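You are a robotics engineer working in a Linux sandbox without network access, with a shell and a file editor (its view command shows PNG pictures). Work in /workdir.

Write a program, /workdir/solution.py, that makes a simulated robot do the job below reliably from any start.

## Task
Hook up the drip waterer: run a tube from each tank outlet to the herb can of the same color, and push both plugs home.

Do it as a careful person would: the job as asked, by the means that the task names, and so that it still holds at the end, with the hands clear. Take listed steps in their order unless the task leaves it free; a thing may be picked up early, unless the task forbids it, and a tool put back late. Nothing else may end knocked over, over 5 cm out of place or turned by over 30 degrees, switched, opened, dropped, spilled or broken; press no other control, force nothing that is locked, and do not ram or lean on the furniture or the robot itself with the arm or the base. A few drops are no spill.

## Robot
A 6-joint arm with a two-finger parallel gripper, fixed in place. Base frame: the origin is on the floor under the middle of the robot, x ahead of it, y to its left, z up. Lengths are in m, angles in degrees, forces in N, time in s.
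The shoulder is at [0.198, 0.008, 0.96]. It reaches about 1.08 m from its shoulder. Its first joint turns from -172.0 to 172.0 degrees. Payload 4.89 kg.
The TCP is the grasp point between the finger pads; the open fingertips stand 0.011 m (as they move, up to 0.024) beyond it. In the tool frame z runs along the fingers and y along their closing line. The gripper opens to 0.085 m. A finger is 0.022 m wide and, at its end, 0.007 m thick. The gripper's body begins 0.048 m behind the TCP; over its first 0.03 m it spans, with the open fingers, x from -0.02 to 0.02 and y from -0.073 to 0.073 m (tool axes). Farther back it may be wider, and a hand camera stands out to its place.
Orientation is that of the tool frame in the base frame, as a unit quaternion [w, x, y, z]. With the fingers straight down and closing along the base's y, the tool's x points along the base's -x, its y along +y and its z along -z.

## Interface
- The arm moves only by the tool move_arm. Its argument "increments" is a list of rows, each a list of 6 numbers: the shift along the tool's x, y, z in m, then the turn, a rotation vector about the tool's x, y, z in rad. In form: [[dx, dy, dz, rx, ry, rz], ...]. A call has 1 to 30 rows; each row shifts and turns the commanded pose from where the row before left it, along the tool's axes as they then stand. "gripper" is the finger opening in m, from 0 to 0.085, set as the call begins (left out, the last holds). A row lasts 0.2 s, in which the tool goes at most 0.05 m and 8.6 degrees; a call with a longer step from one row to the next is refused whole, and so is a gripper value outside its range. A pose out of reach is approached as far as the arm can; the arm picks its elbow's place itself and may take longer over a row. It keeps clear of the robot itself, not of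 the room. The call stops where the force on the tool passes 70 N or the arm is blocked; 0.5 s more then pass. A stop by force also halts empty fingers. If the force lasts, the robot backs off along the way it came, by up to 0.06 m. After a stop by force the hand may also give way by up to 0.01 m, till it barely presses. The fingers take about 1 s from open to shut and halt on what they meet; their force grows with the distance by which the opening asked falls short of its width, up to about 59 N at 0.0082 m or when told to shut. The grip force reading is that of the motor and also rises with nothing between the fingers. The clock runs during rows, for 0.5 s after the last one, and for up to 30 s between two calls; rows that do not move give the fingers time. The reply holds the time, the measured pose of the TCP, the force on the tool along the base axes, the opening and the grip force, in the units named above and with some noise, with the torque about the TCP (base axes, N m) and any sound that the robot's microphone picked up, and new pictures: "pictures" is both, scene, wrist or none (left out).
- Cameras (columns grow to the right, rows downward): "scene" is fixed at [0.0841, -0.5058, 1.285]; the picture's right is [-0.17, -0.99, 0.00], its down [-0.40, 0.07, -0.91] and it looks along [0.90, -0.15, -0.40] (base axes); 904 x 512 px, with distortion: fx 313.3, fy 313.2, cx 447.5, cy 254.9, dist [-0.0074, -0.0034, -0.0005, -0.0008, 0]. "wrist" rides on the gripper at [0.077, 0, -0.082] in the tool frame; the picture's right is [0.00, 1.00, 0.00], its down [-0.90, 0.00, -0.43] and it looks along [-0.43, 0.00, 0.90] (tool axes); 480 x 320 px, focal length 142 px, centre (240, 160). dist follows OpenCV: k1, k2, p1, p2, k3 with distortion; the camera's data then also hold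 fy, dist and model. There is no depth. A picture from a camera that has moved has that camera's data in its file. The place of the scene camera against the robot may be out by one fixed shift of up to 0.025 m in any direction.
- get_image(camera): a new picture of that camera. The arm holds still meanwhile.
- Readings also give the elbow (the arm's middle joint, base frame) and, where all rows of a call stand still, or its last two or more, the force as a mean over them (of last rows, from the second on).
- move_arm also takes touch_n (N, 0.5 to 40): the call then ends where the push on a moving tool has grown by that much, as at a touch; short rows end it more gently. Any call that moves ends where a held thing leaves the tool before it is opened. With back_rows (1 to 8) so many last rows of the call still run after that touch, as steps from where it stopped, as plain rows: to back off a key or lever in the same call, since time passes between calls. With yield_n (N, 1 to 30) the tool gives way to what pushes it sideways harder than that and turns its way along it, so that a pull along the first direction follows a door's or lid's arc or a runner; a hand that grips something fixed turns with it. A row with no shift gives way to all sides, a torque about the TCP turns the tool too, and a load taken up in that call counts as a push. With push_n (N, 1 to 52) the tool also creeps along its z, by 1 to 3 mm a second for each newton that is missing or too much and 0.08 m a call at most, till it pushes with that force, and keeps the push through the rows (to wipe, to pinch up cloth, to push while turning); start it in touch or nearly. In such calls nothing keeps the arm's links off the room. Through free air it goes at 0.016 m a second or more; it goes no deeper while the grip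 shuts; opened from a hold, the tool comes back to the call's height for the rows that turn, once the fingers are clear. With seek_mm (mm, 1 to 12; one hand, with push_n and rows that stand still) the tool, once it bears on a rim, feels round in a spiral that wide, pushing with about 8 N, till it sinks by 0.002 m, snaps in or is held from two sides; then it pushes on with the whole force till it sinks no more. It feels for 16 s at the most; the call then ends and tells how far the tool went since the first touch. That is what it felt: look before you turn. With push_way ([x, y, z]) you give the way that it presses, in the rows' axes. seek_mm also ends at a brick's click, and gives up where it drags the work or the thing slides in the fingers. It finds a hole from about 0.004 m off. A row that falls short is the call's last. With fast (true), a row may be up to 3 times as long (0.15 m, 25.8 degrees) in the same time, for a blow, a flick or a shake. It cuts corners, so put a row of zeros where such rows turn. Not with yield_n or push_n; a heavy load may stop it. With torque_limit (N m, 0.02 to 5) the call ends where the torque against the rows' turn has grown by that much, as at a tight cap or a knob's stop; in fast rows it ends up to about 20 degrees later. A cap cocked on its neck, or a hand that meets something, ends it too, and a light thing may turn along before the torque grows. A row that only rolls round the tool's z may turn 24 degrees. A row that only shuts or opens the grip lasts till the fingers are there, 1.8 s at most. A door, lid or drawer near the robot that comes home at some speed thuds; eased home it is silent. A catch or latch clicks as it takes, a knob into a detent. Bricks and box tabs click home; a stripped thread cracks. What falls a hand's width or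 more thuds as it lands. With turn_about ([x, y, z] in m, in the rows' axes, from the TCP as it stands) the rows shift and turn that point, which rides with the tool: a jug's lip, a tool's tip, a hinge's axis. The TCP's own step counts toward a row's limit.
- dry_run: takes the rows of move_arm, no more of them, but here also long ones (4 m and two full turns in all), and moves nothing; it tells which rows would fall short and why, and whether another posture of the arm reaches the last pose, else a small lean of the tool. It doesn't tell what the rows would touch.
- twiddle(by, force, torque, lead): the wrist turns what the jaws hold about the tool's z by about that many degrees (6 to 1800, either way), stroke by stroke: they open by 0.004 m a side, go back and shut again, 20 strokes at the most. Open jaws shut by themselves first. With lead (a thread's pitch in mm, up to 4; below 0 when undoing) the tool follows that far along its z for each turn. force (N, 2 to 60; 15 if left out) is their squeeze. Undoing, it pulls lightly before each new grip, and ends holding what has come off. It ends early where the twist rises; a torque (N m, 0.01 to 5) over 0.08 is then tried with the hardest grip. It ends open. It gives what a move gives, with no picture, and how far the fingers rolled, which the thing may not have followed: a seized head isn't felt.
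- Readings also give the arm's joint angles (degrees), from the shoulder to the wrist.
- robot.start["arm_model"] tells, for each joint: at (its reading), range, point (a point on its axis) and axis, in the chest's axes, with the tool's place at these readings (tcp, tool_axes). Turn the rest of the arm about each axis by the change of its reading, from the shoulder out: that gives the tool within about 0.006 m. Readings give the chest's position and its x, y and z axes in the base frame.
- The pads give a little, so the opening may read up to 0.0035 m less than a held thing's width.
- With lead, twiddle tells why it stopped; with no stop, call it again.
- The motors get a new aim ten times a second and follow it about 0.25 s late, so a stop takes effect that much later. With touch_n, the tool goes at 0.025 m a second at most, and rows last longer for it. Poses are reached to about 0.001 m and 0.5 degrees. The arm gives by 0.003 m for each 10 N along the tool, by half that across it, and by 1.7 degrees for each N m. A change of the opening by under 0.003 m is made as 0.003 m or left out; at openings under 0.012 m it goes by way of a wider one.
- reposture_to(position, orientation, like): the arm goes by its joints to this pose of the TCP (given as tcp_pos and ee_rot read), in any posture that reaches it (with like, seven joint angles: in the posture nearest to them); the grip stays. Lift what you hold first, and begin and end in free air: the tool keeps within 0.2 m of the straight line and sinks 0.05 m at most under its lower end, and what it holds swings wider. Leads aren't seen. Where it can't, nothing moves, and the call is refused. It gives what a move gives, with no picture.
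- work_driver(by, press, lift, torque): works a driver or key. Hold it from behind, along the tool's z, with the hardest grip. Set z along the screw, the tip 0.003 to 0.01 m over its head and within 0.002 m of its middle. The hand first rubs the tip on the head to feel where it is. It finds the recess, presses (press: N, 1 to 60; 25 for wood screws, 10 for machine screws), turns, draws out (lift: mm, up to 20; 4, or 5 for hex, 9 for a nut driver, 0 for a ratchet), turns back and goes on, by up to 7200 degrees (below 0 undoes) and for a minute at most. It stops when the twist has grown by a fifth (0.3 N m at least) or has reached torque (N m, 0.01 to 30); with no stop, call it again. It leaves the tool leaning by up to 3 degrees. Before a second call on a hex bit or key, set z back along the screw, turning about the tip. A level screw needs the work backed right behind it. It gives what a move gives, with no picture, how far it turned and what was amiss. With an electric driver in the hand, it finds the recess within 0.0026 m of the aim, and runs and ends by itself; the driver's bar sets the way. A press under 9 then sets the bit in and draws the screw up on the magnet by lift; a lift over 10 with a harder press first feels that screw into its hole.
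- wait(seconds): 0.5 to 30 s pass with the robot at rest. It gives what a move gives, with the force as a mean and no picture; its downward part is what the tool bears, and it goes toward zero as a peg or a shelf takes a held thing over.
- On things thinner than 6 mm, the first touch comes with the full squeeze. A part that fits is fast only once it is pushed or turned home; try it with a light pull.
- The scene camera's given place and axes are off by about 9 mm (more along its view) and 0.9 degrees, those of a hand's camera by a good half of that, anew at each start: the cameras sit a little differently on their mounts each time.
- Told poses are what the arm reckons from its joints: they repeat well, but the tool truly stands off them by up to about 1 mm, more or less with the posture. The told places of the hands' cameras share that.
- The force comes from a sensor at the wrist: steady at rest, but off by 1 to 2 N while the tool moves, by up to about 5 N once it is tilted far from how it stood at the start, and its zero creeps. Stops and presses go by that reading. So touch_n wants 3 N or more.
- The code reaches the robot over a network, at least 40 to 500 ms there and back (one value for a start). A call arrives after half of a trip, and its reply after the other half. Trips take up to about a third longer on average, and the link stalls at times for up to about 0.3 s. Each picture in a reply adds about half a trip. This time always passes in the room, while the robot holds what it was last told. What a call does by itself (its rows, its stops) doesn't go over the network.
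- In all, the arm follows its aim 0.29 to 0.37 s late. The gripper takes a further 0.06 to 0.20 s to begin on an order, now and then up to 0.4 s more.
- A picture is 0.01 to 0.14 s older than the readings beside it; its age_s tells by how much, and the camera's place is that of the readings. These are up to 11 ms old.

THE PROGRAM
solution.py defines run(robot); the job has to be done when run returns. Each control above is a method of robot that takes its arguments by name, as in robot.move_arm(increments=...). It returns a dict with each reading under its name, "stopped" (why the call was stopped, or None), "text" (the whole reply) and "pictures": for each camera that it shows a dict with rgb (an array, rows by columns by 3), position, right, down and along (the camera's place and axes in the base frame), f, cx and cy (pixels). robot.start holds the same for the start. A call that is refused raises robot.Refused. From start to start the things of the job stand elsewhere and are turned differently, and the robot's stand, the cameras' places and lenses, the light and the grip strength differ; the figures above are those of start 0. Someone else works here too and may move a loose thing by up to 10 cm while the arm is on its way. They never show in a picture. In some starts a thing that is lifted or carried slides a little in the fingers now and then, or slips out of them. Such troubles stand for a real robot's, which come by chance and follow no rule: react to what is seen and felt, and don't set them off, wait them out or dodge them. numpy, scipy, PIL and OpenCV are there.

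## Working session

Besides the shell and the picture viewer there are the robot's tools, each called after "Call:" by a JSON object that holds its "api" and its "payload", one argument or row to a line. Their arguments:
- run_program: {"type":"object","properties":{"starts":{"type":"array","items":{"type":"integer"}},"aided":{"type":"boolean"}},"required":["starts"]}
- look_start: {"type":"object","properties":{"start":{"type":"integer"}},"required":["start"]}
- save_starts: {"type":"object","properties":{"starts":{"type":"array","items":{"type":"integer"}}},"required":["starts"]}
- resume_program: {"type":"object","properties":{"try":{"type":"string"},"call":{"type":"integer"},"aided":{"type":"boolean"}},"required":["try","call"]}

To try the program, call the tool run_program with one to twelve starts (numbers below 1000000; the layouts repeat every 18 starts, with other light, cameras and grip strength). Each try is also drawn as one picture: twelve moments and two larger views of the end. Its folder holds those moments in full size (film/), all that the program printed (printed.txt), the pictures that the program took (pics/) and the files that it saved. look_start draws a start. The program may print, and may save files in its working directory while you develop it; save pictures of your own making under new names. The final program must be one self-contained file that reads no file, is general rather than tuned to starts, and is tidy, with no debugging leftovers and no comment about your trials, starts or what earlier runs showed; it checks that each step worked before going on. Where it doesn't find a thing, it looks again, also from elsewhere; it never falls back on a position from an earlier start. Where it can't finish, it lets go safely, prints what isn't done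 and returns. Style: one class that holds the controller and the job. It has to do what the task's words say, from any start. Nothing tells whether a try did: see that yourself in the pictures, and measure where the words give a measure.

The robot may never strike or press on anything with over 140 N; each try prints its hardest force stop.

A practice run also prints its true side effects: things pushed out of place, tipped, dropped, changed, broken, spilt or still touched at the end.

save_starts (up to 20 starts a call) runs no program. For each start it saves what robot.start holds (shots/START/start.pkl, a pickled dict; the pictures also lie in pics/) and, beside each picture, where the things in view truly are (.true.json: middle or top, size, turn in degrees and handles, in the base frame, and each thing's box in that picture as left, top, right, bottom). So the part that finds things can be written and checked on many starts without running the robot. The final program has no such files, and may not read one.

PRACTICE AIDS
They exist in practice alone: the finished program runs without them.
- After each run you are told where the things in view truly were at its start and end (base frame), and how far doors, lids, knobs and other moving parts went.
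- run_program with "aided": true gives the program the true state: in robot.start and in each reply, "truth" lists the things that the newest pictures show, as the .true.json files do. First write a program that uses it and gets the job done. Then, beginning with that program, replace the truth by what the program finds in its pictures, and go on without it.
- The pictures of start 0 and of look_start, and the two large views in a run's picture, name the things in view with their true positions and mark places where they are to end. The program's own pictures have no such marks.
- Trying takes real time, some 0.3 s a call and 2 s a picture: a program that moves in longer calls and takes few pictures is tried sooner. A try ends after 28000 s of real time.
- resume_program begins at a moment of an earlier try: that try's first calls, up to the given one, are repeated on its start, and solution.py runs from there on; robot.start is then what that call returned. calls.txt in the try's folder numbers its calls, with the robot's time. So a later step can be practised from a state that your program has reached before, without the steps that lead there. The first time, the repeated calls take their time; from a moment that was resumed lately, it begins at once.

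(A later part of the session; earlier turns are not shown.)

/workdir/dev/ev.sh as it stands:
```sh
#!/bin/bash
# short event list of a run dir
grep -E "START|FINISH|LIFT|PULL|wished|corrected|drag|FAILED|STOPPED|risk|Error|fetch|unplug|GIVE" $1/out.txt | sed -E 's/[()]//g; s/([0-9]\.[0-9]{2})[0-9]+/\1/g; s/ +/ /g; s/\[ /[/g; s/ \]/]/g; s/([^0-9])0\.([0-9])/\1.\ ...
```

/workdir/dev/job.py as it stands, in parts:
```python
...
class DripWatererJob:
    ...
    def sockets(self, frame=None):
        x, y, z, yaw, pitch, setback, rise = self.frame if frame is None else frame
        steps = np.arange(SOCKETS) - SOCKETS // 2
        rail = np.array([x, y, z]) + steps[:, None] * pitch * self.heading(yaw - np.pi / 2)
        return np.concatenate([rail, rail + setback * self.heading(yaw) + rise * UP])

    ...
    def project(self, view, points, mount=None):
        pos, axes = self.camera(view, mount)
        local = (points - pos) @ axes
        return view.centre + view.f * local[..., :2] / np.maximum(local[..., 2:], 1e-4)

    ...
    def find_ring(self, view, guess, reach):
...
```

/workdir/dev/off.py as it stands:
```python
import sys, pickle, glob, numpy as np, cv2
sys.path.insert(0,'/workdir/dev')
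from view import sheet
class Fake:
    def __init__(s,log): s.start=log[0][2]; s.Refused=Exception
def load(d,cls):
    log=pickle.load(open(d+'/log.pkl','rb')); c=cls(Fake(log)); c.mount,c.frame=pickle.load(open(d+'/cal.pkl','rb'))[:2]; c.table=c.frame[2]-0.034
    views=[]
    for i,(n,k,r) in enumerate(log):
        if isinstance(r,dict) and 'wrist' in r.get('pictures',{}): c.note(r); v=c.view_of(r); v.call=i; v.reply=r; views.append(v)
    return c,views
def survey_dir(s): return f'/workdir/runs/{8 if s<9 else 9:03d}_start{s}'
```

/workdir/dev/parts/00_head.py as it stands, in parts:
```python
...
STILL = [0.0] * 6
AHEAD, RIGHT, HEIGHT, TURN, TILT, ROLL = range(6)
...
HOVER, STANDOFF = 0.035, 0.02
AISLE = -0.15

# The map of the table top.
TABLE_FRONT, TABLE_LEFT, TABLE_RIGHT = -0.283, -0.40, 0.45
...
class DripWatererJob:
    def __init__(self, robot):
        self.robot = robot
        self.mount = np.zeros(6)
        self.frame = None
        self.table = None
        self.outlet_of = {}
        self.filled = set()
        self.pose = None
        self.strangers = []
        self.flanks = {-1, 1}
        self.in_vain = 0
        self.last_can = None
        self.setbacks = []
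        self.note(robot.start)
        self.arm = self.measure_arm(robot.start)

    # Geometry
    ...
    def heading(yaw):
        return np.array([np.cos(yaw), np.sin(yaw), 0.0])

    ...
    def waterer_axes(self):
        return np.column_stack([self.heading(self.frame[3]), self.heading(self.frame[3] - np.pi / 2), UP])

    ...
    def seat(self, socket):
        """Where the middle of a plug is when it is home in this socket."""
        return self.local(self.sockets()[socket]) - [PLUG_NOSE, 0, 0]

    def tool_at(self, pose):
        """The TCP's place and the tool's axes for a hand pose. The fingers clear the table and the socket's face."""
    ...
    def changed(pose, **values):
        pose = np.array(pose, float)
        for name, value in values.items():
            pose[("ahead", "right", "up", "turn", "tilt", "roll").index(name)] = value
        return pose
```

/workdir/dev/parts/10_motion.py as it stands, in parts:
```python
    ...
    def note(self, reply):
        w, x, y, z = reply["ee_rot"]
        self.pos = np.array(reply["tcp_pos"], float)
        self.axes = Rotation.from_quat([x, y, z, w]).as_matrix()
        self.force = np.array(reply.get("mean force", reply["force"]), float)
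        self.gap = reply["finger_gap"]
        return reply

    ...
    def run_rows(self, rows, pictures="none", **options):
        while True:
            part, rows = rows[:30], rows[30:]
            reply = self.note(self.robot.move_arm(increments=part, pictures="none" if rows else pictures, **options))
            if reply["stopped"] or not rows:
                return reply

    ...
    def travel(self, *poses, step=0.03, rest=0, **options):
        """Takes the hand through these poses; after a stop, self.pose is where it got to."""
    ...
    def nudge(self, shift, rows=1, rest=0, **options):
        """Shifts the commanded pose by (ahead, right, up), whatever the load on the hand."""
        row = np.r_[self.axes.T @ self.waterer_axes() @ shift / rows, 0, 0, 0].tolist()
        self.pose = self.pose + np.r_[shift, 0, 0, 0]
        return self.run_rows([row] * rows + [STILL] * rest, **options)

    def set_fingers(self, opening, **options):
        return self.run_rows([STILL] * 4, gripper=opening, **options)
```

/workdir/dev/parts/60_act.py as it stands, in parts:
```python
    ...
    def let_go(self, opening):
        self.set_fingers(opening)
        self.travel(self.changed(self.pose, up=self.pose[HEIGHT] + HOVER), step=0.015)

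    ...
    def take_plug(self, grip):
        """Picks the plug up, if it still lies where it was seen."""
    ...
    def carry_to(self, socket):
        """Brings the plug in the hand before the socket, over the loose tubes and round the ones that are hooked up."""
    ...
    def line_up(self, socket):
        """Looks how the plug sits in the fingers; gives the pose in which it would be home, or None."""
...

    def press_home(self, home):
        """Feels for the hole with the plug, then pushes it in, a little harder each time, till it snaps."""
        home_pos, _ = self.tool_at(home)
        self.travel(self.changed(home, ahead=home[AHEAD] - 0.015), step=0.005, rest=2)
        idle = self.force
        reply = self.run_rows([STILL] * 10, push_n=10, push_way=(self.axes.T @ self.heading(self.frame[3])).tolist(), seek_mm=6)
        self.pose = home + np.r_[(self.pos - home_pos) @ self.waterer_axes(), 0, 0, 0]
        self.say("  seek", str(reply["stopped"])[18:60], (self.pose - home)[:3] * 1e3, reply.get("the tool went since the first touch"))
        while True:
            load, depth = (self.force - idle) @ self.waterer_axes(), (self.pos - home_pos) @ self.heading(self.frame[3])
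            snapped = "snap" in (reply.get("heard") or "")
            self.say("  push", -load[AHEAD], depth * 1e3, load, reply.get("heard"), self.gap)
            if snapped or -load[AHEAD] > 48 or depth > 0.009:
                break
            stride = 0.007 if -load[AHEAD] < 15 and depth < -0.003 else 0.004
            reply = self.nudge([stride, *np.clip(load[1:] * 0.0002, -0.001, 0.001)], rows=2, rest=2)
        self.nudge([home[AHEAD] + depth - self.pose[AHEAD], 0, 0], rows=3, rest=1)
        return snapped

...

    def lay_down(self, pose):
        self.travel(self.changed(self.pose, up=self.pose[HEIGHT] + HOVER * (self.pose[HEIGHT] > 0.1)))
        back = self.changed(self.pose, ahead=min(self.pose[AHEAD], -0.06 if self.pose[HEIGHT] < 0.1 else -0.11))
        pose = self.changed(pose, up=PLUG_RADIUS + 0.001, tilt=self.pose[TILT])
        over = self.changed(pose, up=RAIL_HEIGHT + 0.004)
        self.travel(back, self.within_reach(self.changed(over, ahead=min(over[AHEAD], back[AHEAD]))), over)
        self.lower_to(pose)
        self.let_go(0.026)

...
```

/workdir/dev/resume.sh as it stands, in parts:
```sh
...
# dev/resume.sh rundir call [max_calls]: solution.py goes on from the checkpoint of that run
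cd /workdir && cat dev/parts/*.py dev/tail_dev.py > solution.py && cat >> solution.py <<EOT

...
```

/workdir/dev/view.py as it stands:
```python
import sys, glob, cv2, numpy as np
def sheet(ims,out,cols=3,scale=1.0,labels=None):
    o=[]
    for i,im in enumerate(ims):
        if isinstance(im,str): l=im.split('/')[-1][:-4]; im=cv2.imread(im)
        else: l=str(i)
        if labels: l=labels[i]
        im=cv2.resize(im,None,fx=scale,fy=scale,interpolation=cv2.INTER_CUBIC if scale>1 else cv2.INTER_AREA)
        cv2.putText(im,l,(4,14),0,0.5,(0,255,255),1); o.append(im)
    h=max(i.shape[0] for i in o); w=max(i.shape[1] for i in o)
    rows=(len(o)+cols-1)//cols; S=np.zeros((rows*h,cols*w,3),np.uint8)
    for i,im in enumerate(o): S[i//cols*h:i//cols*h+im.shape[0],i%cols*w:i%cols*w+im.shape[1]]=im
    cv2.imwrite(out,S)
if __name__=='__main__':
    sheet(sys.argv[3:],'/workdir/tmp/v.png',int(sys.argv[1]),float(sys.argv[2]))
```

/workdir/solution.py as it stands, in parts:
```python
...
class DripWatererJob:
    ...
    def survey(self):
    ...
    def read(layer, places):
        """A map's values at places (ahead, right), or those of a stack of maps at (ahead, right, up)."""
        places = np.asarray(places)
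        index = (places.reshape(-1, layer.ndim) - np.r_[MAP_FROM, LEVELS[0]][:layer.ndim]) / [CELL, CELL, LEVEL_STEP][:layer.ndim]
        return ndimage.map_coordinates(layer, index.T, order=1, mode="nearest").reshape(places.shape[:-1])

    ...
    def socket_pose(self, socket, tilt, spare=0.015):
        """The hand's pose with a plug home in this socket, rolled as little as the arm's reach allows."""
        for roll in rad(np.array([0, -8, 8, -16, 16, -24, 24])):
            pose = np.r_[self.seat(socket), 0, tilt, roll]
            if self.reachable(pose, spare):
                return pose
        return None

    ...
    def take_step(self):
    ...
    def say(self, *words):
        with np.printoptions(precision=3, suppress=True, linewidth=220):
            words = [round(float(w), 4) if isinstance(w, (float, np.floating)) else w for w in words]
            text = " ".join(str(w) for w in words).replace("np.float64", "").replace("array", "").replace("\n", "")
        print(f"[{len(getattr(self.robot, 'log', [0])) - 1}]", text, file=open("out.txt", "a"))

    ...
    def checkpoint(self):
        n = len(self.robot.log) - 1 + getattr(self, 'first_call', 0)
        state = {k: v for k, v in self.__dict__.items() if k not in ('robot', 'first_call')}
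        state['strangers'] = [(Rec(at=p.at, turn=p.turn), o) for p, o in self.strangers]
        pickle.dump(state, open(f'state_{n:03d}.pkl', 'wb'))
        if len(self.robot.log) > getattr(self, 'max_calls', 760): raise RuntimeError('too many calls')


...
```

```bash
cd /workdir && python3 - <<'E'
import re
def sub(path, old, new, count=1):
    s=open(path).read(); assert s.count(old)>=1, (path, old[:60]); open(path,'w').write(s.replace(old,new,count))
def between(path, start, end, new):
    s=open(path).read(); i=s.index(start); j=s.index(end,i); open(path,'w').write(s[:i]+new+s[j:])
P='dev/parts/'
sub(P+'10_motion.py','''        self.force = np.array(reply.get("mean force", reply["force"]), float)
        self.gap = reply["finger_gap"]
''','''        self.force = np.array(reply["force"] if reply.get("stopped") else reply.get("mean force", reply["force"]), float)
        self.gap = reply["finger_gap"]
        self.snaps += (reply.get("heard") or "").count("snap")
        self.pops += (reply.get("heard") or "").count("pop")
''')
sub(P+'00_head.py','''        self.setbacks = []
''','''        self.setbacks = []
        self.snaps = self.pops = 0
        self.puzzled = False
''')
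sub(P+'00_head.py','''AISLE = -0.15
''','''AISLE = -0.15
GIVE = 0.0003
''')
sub(P+'10_motion.py','''    def set_fingers(self''','''    def load_since(self, idle):
        return (self.force - idle) @ self.waterer_axes()

    def ease(self, idle, keep=0.0):
        """Gives way to the load on the hand, till no more than this push ahead is left."""
        self.run_rows([STILL] * 2)
        for _ in range(5):
            load = self.load_since(idle)
            load[AHEAD] = min(load[AHEAD] + keep, 0)
            if np.linalg.norm(load) < 3:
                break
            self.nudge(load * GIVE, rows=2, rest=2)
        self.pose = self.pose + np.r_[(self.pos - self.tool_at(self.pose)[0]) @ self.waterer_axes(), 0, 0, 0]

    def set_fingers(self''')
between(P+'60_act.py','    def press_home(self, home):','    def lay_down(self','''    def push_in(self, idle, farthest, hardest):
        """Pushes ahead, a little harder each time, till a plug snaps in or the hand gets this far; then eases off."""
        snaps = self.snaps
        for _ in range(12):
            load = self.load_since(idle)
            ahead = self.pose[AHEAD] + (self.pos - self.tool_at(self.pose)[0]) @ self.heading(self.frame[3])
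            self.say("  push", -load[AHEAD], (ahead - farthest) * 1e3 + 3.5, load, "snap" if self.snaps > snaps else None, self.gap)
            if self.snaps > snaps or -load[AHEAD] > hardest or ahead > farthest:
                break
            if self.nudge([0.004, *np.clip(load[1:] * GIVE, -0.002, 0.002)], rows=2, rest=2)["stopped"]:
                break
        self.ease(idle)

    def press_home(self, socket, home):
        """Feels for the hole with the plug in the hand and pushes it in; tells whether it snapped."""
        self.travel(self.changed(home, ahead=home[AHEAD] - 0.015), step=0.005, rest=2)
        idle, snaps = self.force, self.snaps
        reply = self.run_rows([STILL] * 10, push_n=10, push_way=(self.axes.T @ self.heading(self.frame[3])).tolist(), seek_mm=6)
        self.ease(idle, keep=8)
        self.say("  seek", str(reply["stopped"])[18:60], (self.pose - home)[:3] * 1e3, reply.get("the tool went since the first touch"))
        mode = getattr(self, "mode", None)
        if self.snaps == snaps:
            self.push_in(idle, self.seat(socket)[AHEAD] + 0.0035, 13 if mode else 44)
        if self.snaps == snaps and mode:
            if (len(self.filled) // 2 + len(self.filled)) % 2:
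                self.shove(socket)
            else:
                self.regrip(socket, idle)
        return self.snaps > snaps

    def regrip(self, socket, idle):
        self.set_fingers(0.022)
        home = self.socket_pose(socket, self.pose[TILT])
        self.travel(self.changed(home, ahead=home[AHEAD] - 0.007), step=0.004, rest=2, pictures="wrist")
        self.set_fingers(0.0)
        self.say("  regrip", self.gap)
        self.push_in(idle, home[AHEAD] + 0.0035, 52)

    def shove(self, socket):
        """Pushes a plug that sits loosely in its socket home, with the fingertips against its back."""
        home = self.socket_pose(socket, self.pose[TILT])
        self.set_fingers(0.022)
        self.travel(self.changed(home, ahead=home[AHEAD] - 0.032, up=home[HEIGHT] - 0.005), step=0.006, rest=2, pictures="wrist")
        self.run_rows([STILL] * 6, gripper=0.009)
        self.run_rows([STILL] * 2)
        self.say("  shove", self.gap)
        self.push_in(self.force, home[AHEAD] - 0.021 + 0.0035, 52)

    def plug_in(self, grip):
        """Takes a plug off the table and pushes it home. If that fails it is laid back on the table."""
        if not self.take_plug(grip):
            return False
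        if self.carry_to(grip.socket):
            for _ in range(3):
                home = self.line_up(grip.socket)
                if home is None:
                    break
                if self.press_home(grip.socket, home):
                    self.filled.add(grip.socket)
                    self.let_go(0.025)
                    return True
                self.travel(self.changed(self.pose, ahead=home[AHEAD] - STANDOFF), step=0.005)
        self.say("FAILED to plug in", grip.socket)
        if self.gap > 0.003:
            self.lay_down(grip.pose)
        return False

''')
E
cat dev/exp.sh; cat > tmp/x21.py <<'E'
def experiment(j):
    j.survey(); j.mode = True
    for _ in range(9):
        j.checkpoint(); j.take_step()
        if len(j.filled) >= 8: break
E
dev/exp.sh tmp/x21.py && tail -12 solution.py
```

```text
#!/bin/bash
# dev/exp.sh expfile: solution.py runs experiment(job) from the start
cd /workdir && dev/build.sh && sed -i 's/^        job.work()$/        experiment(job)/' solution.py && cat >> solution.py <<EOT

def plugs_true(job, reply):
    return [job.local(np.array(t['centre'])) for t in reply.get('truth', []) if t['name'] == 'tube plug']
EOT
cat $1 >> solution.py; python3 -m py_compile solution.py
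    except Exception:
        job.say(traceback.format_exc().replace("\n", " | ")); print(traceback.format_exc()[-300:])
    finally:
        pickle.dump(L.log, open('log.pkl', 'wb')); pickle.dump((job.mount, job.frame), open('cal.pkl', 'wb'))

def plugs_true(job, reply):
    return [job.local(np.array(t['centre'])) for t in reply.get('truth', []) if t['name'] == 'tube plug']
def experiment(j):
    j.survey(); j.mode = True
    for _ in range(9):
        j.checkpoint(); j.take_step()
        if len(j.filled) >= 8: break
```

Call:
{"api": "run_program", "payload": {
  "starts": [21,24,27,31],
  "aided": true
}}

```text
start 21: the program ran to its end; ended at 876 s after 345 calls; force stops 0; side effects: none; picture: runs/022_start21/film.png
truly, at the start (base frame, m): drip tube middle [0.572, -0.274, 0.743]; tube plug middle [0.642, -0.355, 0.747], turned -150.0 degrees; tube plug middle [0.608, -0.375, 0.747], turned -150.0 degrees; drip tube middle [0.47, -0.283, 0.743]; tube plug middle [0.53, -0.372, 0.747], turned -156.0 degrees; tube plug middle [0.493, -0.388, 0.747], turned -156.0 degrees; drip tube middle [0.426, -0.414, 0.743]; tube plug middle [0.52, -0.464, 0.747], turned -128.0 degrees; tube plug middle [0.496, -0.496, 0.747], turned -128.0 degrees; drip tube middle [0.359, -0.457, 0.743]; tube plug middle [0.436, -0.532, 0.747], turned -145.0 degrees; tube plug middle [0.404, -0.555, 0.747], turned -145.0 degrees; drip tube middle [0.29, -0.492, 0.743]; tube plug middle [0.339, -0.588, 0.747], turned -164.0 degrees; tube plug middle [0.3, -0.599, 0.747], turned -164.0 degrees; drip tube middle [0.164, -0.605, 0.743]
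truly, at the end (base frame, m): drip tube middle [0.576, -0.272, 0.743]; tube plug middle [0.643, -0.357, 0.748], turned -153.0 degrees; tube plug middle [0.602, -0.376, 0.748], turned -151.0 degrees; drip tube middle [0.387, -0.485, 0.754]; tube plug middle [0.525, -0.492, 0.775], turned -112.0 degrees; tube plug middle [0.338, -0.626, 0.748], turned -172.0 degrees; drip tube middle [0.409, -0.577, 0.836]; tube plug middle [0.461, -0.699, 0.898], turned -136.0 degrees; tube plug middle [0.48, -0.538, 0.774], turned -134.0 degrees; drip tube middle [0.351, -0.464, 0.743]; tube plug middle [0.436, -0.531, 0.748], turned -139.0 degrees; tube plug middle [0.404, -0.557, 0.748], turned -137.0 degrees; drip tube middle [0.293, -0.492, 0.743]; tube plug middle [0.352, -0.585, 0.748], turned -158.0 degrees; tube plug middle [0.3, -0.6, 0.748], turned -164.0 degrees; drip tube middle [0.164, -0.605, 0.743]

start 24: the program ran to its end; ended at 578 s after 229 calls; force stops 0; side effects: none; picture: runs/022_start24/film.png
truly, at the start (base frame, m): drip tube middle [0.69, -0.241, 0.743]; tube plug middle [0.783, -0.295, 0.747], turned -131.0 degrees; tube plug middle [0.757, -0.325, 0.747], turned -131.0 degrees; drip tube middle [0.557, -0.264, 0.743]; tube plug middle [0.625, -0.347, 0.747], turned -151.0 degrees; tube plug middle [0.59, -0.366, 0.747], turned -151.0 degrees; drip tube middle [0.497, -0.344, 0.743]; tube plug middle [0.577, -0.415, 0.747], turned -142.0 degrees; tube plug middle [0.546, -0.439, 0.747], turned -142.0 degrees; drip tube middle [0.436, -0.405, 0.743]; tube plug middle [0.508, -0.484, 0.747], turned -149.0 degrees; tube plug middle [0.474, -0.505, 0.747], turned -149.0 degrees; drip tube middle [0.325, -0.416, 0.743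]; tube plug middle [0.386, -0.504, 0.747], turned -156.0 degrees; tube plug middle [0.349, -0.52, 0.747], turned -156.0 degrees; drip tube middle [0.304, -0.515, 0.743]
truly, at the end (base frame, m): drip tube middle [0.69, -0.241, 0.743]; tube plug middle [0.783, -0.295, 0.747], turned -131.0 degrees; tube plug middle [0.757, -0.325, 0.747], turned -131.0 degrees; drip tube middle [0.557, -0.264, 0.743]; tube plug middle [0.625, -0.347, 0.747], turned -151.0 degrees; tube plug middle [0.59, -0.366, 0.747], turned -151.0 degrees; drip tube middle [0.497, -0.344, 0.743]; tube plug middle [0.577, -0.415, 0.747], turned -142.0 degrees; tube plug middle [0.546, -0.439, 0.747], turned -142.0 degrees; drip tube middle [0.383, -0.595, 0.842]; tube plug middle [0.438, -0.716, 0.898], turned -136.0 degrees; tube plug middle [0.46, -0.558, 0.774], turned -134.0 degrees; drip tube middle [0.325, -0.416, 0.743]; tube plug middle [0.386, -0.504, 0.748], turned -156.0 degrees; tube plug middle [0.349, -0.52, 0.748], turned -155.0 degrees; drip tube middle [0.304, -0.515, 0.743]

start 27: the program ran to its end; ended at 548 s after 221 calls; force stops 0; side effects: none; picture: runs/022_start27/film.png
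truly, at the start (base frame, m): drip tube middle [0.032, 0.841, 0.743]; tube plug middle [0.134, 0.874, 0.747], turned -83.0 degrees; tube plug middle [0.139, 0.834, 0.747], turned -83.0 degrees; drip tube middle [0.102, 0.694, 0.743]; tube plug middle [0.186, 0.76, 0.747], turned -63.0 degrees; tube plug middle [0.205, 0.725, 0.747], turned -63.0 degrees; drip tube middle [0.148, 0.628, 0.743]; tube plug middle [0.237, 0.688, 0.747], turned -67.0 degrees; tube plug middle [0.253, 0.651, 0.747], turned -67.0 degrees; drip tube middle [0.256, 0.568, 0.743]; tube plug middle [0.325, 0.65, 0.747], turned -51.0 degrees; tube plug middle [0.351, 0.62, 0.747], turned -51.0 degrees; drip tube middle [0.311, 0.478, 0.743]; tube plug middle [0.385, 0.556, 0.747], turned -54.0 degrees; tube plug middle [0.409, 0.523, 0.747], turned -54.0 degrees; drip tube middle [0.421, 0.417, 0.743]
truly, at the end (base frame, m): drip tube middle [0.032, 0.841, 0.743]; tube plug middle [0.134, 0.874, 0.747], turned -83.0 degrees; tube plug middle [0.139, 0.834, 0.747], turned -83.0 degrees; drip tube middle [0.213, 0.763, 0.831]; tube plug middle [0.281, 0.737, 0.774], turned -45.0 degrees; drip tube middle [0.148, 0.628, 0.743]; tube plug middle [0.237, 0.688, 0.748], turned -67.0 degrees; tube plug middle [0.253, 0.651, 0.748], turned -67.0 degrees; drip tube middle [0.256, 0.568, 0.743]; tube plug middle [0.325, 0.65, 0.747], turned -51.0 degrees; tube plug middle [0.351, 0.62, 0.747], turned -51.0 degrees; drip tube middle [0.311, 0.478, 0.743]; tube plug middle [0.385, 0.556, 0.747], turned -54.0 degrees; tube plug middle [0.409, 0.523, 0.747], turned -54.0 degrees; drip tube middle [0.421, 0.417, 0.743]; tube plug middle [0.46, 0.517, 0.747], turned -32.0 degrees

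start 31: the program ran to its end; ended at 32 s after 11 calls; force stops 0; side effects: none; picture: runs/022_start31/film.png
truly, at the start (base frame, m): drip tube middle [0.142, 0.361, 0.743]; tube plug middle [0.094, 0.457, 0.747], turned 16.0 degrees; tube plug middle [0.132, 0.468, 0.747], turned 16.0 degrees; drip tube middle [0.144, 0.492, 0.743]; tube plug middle [0.073, 0.576, 0.747], turned 13.0 degrees; tube plug middle [0.112, 0.585, 0.747], turned 13.0 degrees; drip tube middle [0.237, 0.578, 0.743]; tube plug middle [0.145, 0.634, 0.747], turned 48.0 degrees; tube plug middle [0.172, 0.664, 0.747], turned 48.0 degrees; drip tube middle [0.34, 0.582, 0.743]; tube plug middle [0.26, 0.654, 0.747], turned 38.0 degrees; tube plug middle [0.292, 0.678, 0.747], turned 38.0 degrees; drip tube middle [0.438, 0.68, 0.743]; tube plug middle [0.334, 0.706, 0.747], turned 66.0 degrees; tube plug middle [0.35, 0.742, 0.747], turned 66.0 degrees; drip tube middle [0.355, 0.71, 0.744]
truly, at the end (base frame, m): drip tube middle [0.142, 0.361, 0.743]; tube plug middle [0.094, 0.457, 0.747], turned 16.0 degrees; tube plug middle [0.132, 0.468, 0.747], turned 16.0 degrees; drip tube middle [0.144, 0.492, 0.743]; tube plug middle [0.073, 0.576, 0.747], turned 13.0 degrees; tube plug middle [0.112, 0.585, 0.747], turned 13.0 degrees; drip tube middle [0.237, 0.578, 0.743]; tube plug middle [0.145, 0.634, 0.747], turned 48.0 degrees; tube plug middle [0.172, 0.664, 0.747], turned 48.0 degrees; drip tube middle [0.34, 0.582, 0.743]; tube plug middle [0.26, 0.654, 0.747], turned 38.0 degrees; tube plug middle [0.292, 0.678, 0.747], turned 38.0 degrees; drip tube middle [0.438, 0.68, 0.743]; tube plug middle [0.334, 0.706, 0.747], turned 66.0 degrees; tube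 plug middle [0.35, 0.742, 0.747], turned 66.0 degrees; drip tube middle [0.355, 0.71, 0.744]
  return _methods._mean(a, axis=axis, dtype=dtype,
  ret = ret.dtype.type(ret / rcount)
i].paint + 10) / (rings[i].face + 10)) for rings in seen if i in rings], 0)
                      for i in range(2 * SOCKETS)])
ValueError: setting an array element with a sequence. The requested array has an inhomogeneous shape after 1 dimensions. The detected shape was (14,) + inhomogeneous part.
```

```bash
cd /workdir; cut -c1-200 runs/022_start31/out.txt | head -3; for s in 24 27; do echo == $s; grep -vE "look|pick|gap" runs/022_start$s/out.txt | head -32 | cut -c1-110; done
```

```text
[3] row 6.9709 [0.203 0.728 0.779] 134.1396 7
[11] adjust [6, 10, 3, 3, 9, 8, 4, 3, 5] 0.1973 [ 5.24   4.071  7.276  5.803  4.564 -8.167] [0.192 0.732 0.774 2.354 0.064 0.1   0.124]
[11] Traceback (most recent call last): |   File "solution.py", line 1494, in run |     experiment(job) |     ~~~~~~~~~~^^^^^ |   File "solution.py", line 1503, in experiment |     j.survey(); j.mode 
== 24
[3] row 7.0 [ 0.513 -0.526  0.771] -45.8239 7
[11] adjust [10, 10, 2, 4, 10, 11, 4, 3, 5] 0.18 [ 6.102  0.834 -4.647  5.363  7.364 -8.545] [ 0.515 -0.518  0
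[11] colours {0: 9, 1: 7, 2: 11, 3: 8, 4: 13, 5: 10, 6: 12} [[0.071 0.153 0.007 0.417 0.041 0.094 0.132] [2.19
[21] START 4 1.6395 under 0
[28]  before 4 0.0149 0.919 -2.0 1.2
[31]   seek  it sank and bears again, or is held from  [-5.384  2.136  0.635] [0.0026, -0.003, 0.0007]
[31]   push 0.3324 -5.3838 [-0.332 -0.077  0.75 ] None 0.0149
[32]   push 10.9813 -5.1718 [-10.981   0.075   3.27 ] None 0.0149
[33]   push 21.2504 -3.7577 [-21.25   -1.839   2.93 ] None 0.0149
[39]   regrip 0.0149
[39]   push 0.3579 -7.2937 [-0.358  2.737  0.73 ] None 0.0149
[40]   push 11.7418 -7.0107 [-11.742   3.215   2.89 ] None 0.0149
[41]   push 25.0092 -6.7274 [-25.009   1.135   4.72 ] None 0.0149
[42]   push 27.6052 -3.899 [-27.605   0.268   1.32 ] None 0.0149
[43]   push 34.4156 -1.9191 [-34.416  -0.736   2.59 ] snap 0.0149
[59] FINISH 4 [-0.039 -0.018] 0.0003 under 0
[66]  before 13 0.0149 0.8845 -2.0 1.2
[69]   seek  it sank and bears again, or is held from  [-4.235  1.68   1.548] [0.0031, -0.0032, 0.0013]
[69]   push -0.5024 -4.2353 [0.502 0.388 0.02 ] None 0.0149
[70]   push 10.8831 -4.0231 [-10.883  -0.76    1.81 ] None 0.0149
[71]   push 23.2507 -2.7503 [-23.251  -0.995   2.01 ] None 0.0149
[78]   shove 0.0084
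[78]   push -0.0 -11.4509 [0. 0. 0.] None 0.0084
[79]   push 0.5944 -7.3487 [-0.594 -0.41   0.05 ] None 0.0084
[80]   push 2.8838 -3.46 [-2.884  1.233  0.27 ] None 0.0084
[81]   push 11.9425 -2.8936 [-11.943   0.528  -0.07 ] None 0.0084
[82]   push 22.4722 -2.3276 [-22.472  -0.303  -0.97 ] None 0.0089
[83]   push 34.768 -1.4083 [-34.768   0.452  -0.46 ] None 0.0089
[84]   push 44.6197 -1.1252 [-44.62   -1.271  -0.26 ] None 0.0091
[85]   push 58.083 -0.7715 [-58.083  -1.243   0.83 ] None 0.0091
[90]  before 13 0.0084 0.7374 -8.0 9.6
[90] FAILED to plug in 13
== 27
[3] row 7.0 [0.379 0.652 0.777] 44.7936 7
[11] adjust [9, 10, 3, 4, 11, 11, 4, 3, 5] 0.1553 [ 6.047  1.685  4.298  7.041 -7.146 -4.353] [0.378 0.656 0.7
[11] colours {0: 9, 1: 7, 2: 11, 3: 8, 4: 13, 5: 10, 6: 12} [[0.029 0.08  0.091 0.313 0.009 0.027 0.213] [1.79
[20] START 1 1.2954 under 0
[27]  before 1 0.0147 0.9135 0.0 -0.4
[30]   seek  it sank and bears again, or is held from  [-4.46   1.296  1.143] [0.0056, 0.0029, 0.0019]
[30]   push -1.0753 -4.4596 [ 1.075  0.281 -0.42 ] None 0.0147
[31]   push 9.8701 -4.3182 [-9.87   0.709  1.81 ] None 0.0147
[32]   push 17.4047 -2.3381 [-17.405   2.645   3.26 ] None 0.0147
[37]   regrip 0.0147
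[37]   push -0.2578 -6.3694 [0.258 1.994 0.29 ] None 0.0147
[38]   push 11.8864 -6.1574 [-11.886   4.375   2.42 ] None 0.0147
[39]   push 18.2406 -3.8942 [-18.241   1.684   3.24 ] None 0.0147
[40]   push 20.8583 -2.1263 [-20.858   0.84    2.45 ] snap 0.0147
[55] FINISH 1 [-0.047 -0.213] 0.0004 under 0
[63]  before 7 0.0147 0.9256 -2.0 -0.4
[66]   seek  it sank and bears again, or is held from  [-5.183  0.73   1.056] [0.0045, 0.0024, 0.0013]
[66]   push 0.268 -5.1834 [-0.268  0.453 -0.54 ] None 0.0147
[67]   push 9.8681 -3.6983 [-9.868  1.897  2.64 ] None 0.0147
[68]   push 19.2914 -2.9912 [-19.291   3.433   1.77 ] None 0.0147
[76]   shove 0.0084
[76]   push -0.0 -10.843 [0. 0. 0.] None 0.0084
[77]   push 0.4094 -7.1663 [-0.409  0.467 -0.23 ] None 0.0088
[78]   push 8.5682 -5.5403 [-8.568  1.202 -0.26 ] None 0.0088
[79]   push 16.7919 -4.904 [-16.792   1.18   -1.98 ] None 0.0088
[80]   push 28.2805 -4.0552 [-28.28    2.365  -1.48 ] None 0.0088
[81]   push 38.2436 -3.6307 [-38.244   2.375  -1.24 ] None 0.0088
[82]   push 50.2421 -3.3479 [-50.242   3.066  -0.2  ] None 0.0088
[83]   push 60.4968 -3.0648 [-60.497   2.022   1.58 ] None 0.0092
[88]  before 7 0.0088 0.7882 -10.0 8.8
[88] FAILED to plug in 7
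[113] FINISH 1 None None under 0
```

```bash
cd /workdir; for s in 21 24 27; do echo "== $s"; dev/ev.sh runs/022_start$s 75 60; done; grep -h "pull" runs/022_start*/out.txt | cut -c1-120 | head -16; python3 - <<'E'
import sys; sys.path.insert(0,'dev')
from off import *; from job import *
j,views=load('runs/022_start31',DripWatererJob)
V=views[2:]
ims=[]
for k in range(14):
    sc=[]
    for v in V:
        px=j.project(v,j.sockets()[k]); ok=np.all(px>12) and np.all(px<np.array([468,308]))
        r=j.find_ring(v,j.sockets()[k],0.003) if ok else None
        sc.append('  - ' if not ok else 'none' if r is None else f'{r.score:.2f}')
    print(k,*sc)
cv2.imwrite('tmp/v.png',np.vstack([np.hstack([np.uint8(v.rgb)[...,::-1] for v in V[i:i+3]]) for i in (0,3,6)]))
E
```

```text
== 21
[21] S 2 1.40 | [54] F 2 [-.04 -.14] .00 | [87] S 1 .20 | [119] FAILED to plug in 1 | [143] PULL [-.07 -.23] .0 .87 | [150] STOPPED [-.21 -.23 .29 -.65 0. 0.] [.5 -1.7 -2.8] stopped in row 12:  | [152] STOPPED [-.21 -.17 .30 -.65 0. 0.] [1. -1.2 -1.3] stopped in row 16:  | [154] STOPPED [-.21 -.25 .29 -.65 0. 0.] [.2 -1.5 -1.2] stopped in row 17:  | [178] PULL [-.13 -.24] .0 .0 | [185] STOPPED [-.21 -.24 .28 0. 0. 0.] [.7 -2.2 -2.3] stopped in row 6: the | [187] STOPPED [-.21 -.19 .3 0. 0. 0.] [.4 -2. -2.2] stopped in row 15: the  | [189] STOPPED [-.21 -.25 .28 0. 0. 0.] [.9 -1.2 -2.] stopped in row 13: the | [213] PULL [-.13 -.24] .0 .19 | [220] STOPPED [-.21 -.24 .28 .64 0. 0.] [0. -2.1 -2.2] stopped in row 5: th | [248] PULL [-.02 -.13] .08 7.09 | [280] PULL [-.14 -.28] .0 1.68 | [283] STOPPED [-.14 -.28 .01 .63 0. 0.] [-.4 -.2 1.8] stopped in row 5: the | [287] STOPPED [-.21 -.25 .27 .63 0. 0.] [-.1 0. .1] stopped in row 5: the f | [306] S 1 .64 | [339] FAILED to plug in 1 | 
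== 24
[21] S 4 1.63 | [59] F 4 [-.03 -.01] .00 | [90] FAILED to plug in 13 | [115] F 4 None None | [134] F 4 None None | [153] F 4 None None | [172] F 4 None None | [191] F 4 None None | [210] F 4 None None | [229] F 4 None None | 
== 27
[20] S 1 1.29 | [55] F 1 [-.04 -.21] .00 | [88] FAILED to plug in 7 | [113] F 1 None None | [131] F 1 None None | [149] F 1 None None | [167] F 1 None None | [185] F 1 None None | [203] F 1 None None | [221] F 1 None None | 
0 0.20 0.55 0.56 0.67 0.32 0.72 0.43 0.25 0.43 0.62
1 none 0.48 0.64 0.69 0.26 0.61 0.46 0.22 0.37 0.70
2 none 0.35 0.52 0.51 0.20 0.45 0.39 0.17 0.05 0.07
3 none 0.50 0.64 0.58 0.33 0.68 0.65 0.32 0.05 0.74
4 none 0.71 0.75 none 0.43 0.76 0.82 0.58 0.79 0.64
5 none 0.38 0.60 0.15 0.14 0.36 0.58 none 0.63 0.31
6 none 0.39 0.58 0.41 0.22 0.44 0.56 0.12 0.72 0.65
7 0.36 0.72 none none 0.80 0.47 0.69   -  0.02   - 
8 0.61 0.06 0.05 0.29 0.81 0.82 0.72   -  none   - 
9 0.74 none 0.72 0.02 0.13 0.77 0.13 0.79 0.29   - 
10 0.58 0.78 0.81 0.04 0.06 0.81 0.38 0.07 0.06   - 
11 0.51 0.66 0.81 0.04 0.72 none 0.79 none 0.06   - 
12 0.26 0.66 0.74 0.03   -  0.72 0.80 0.75 0.06   - 
13 none 0.57 none none   -  0.79 none 0.87 none   - 
```

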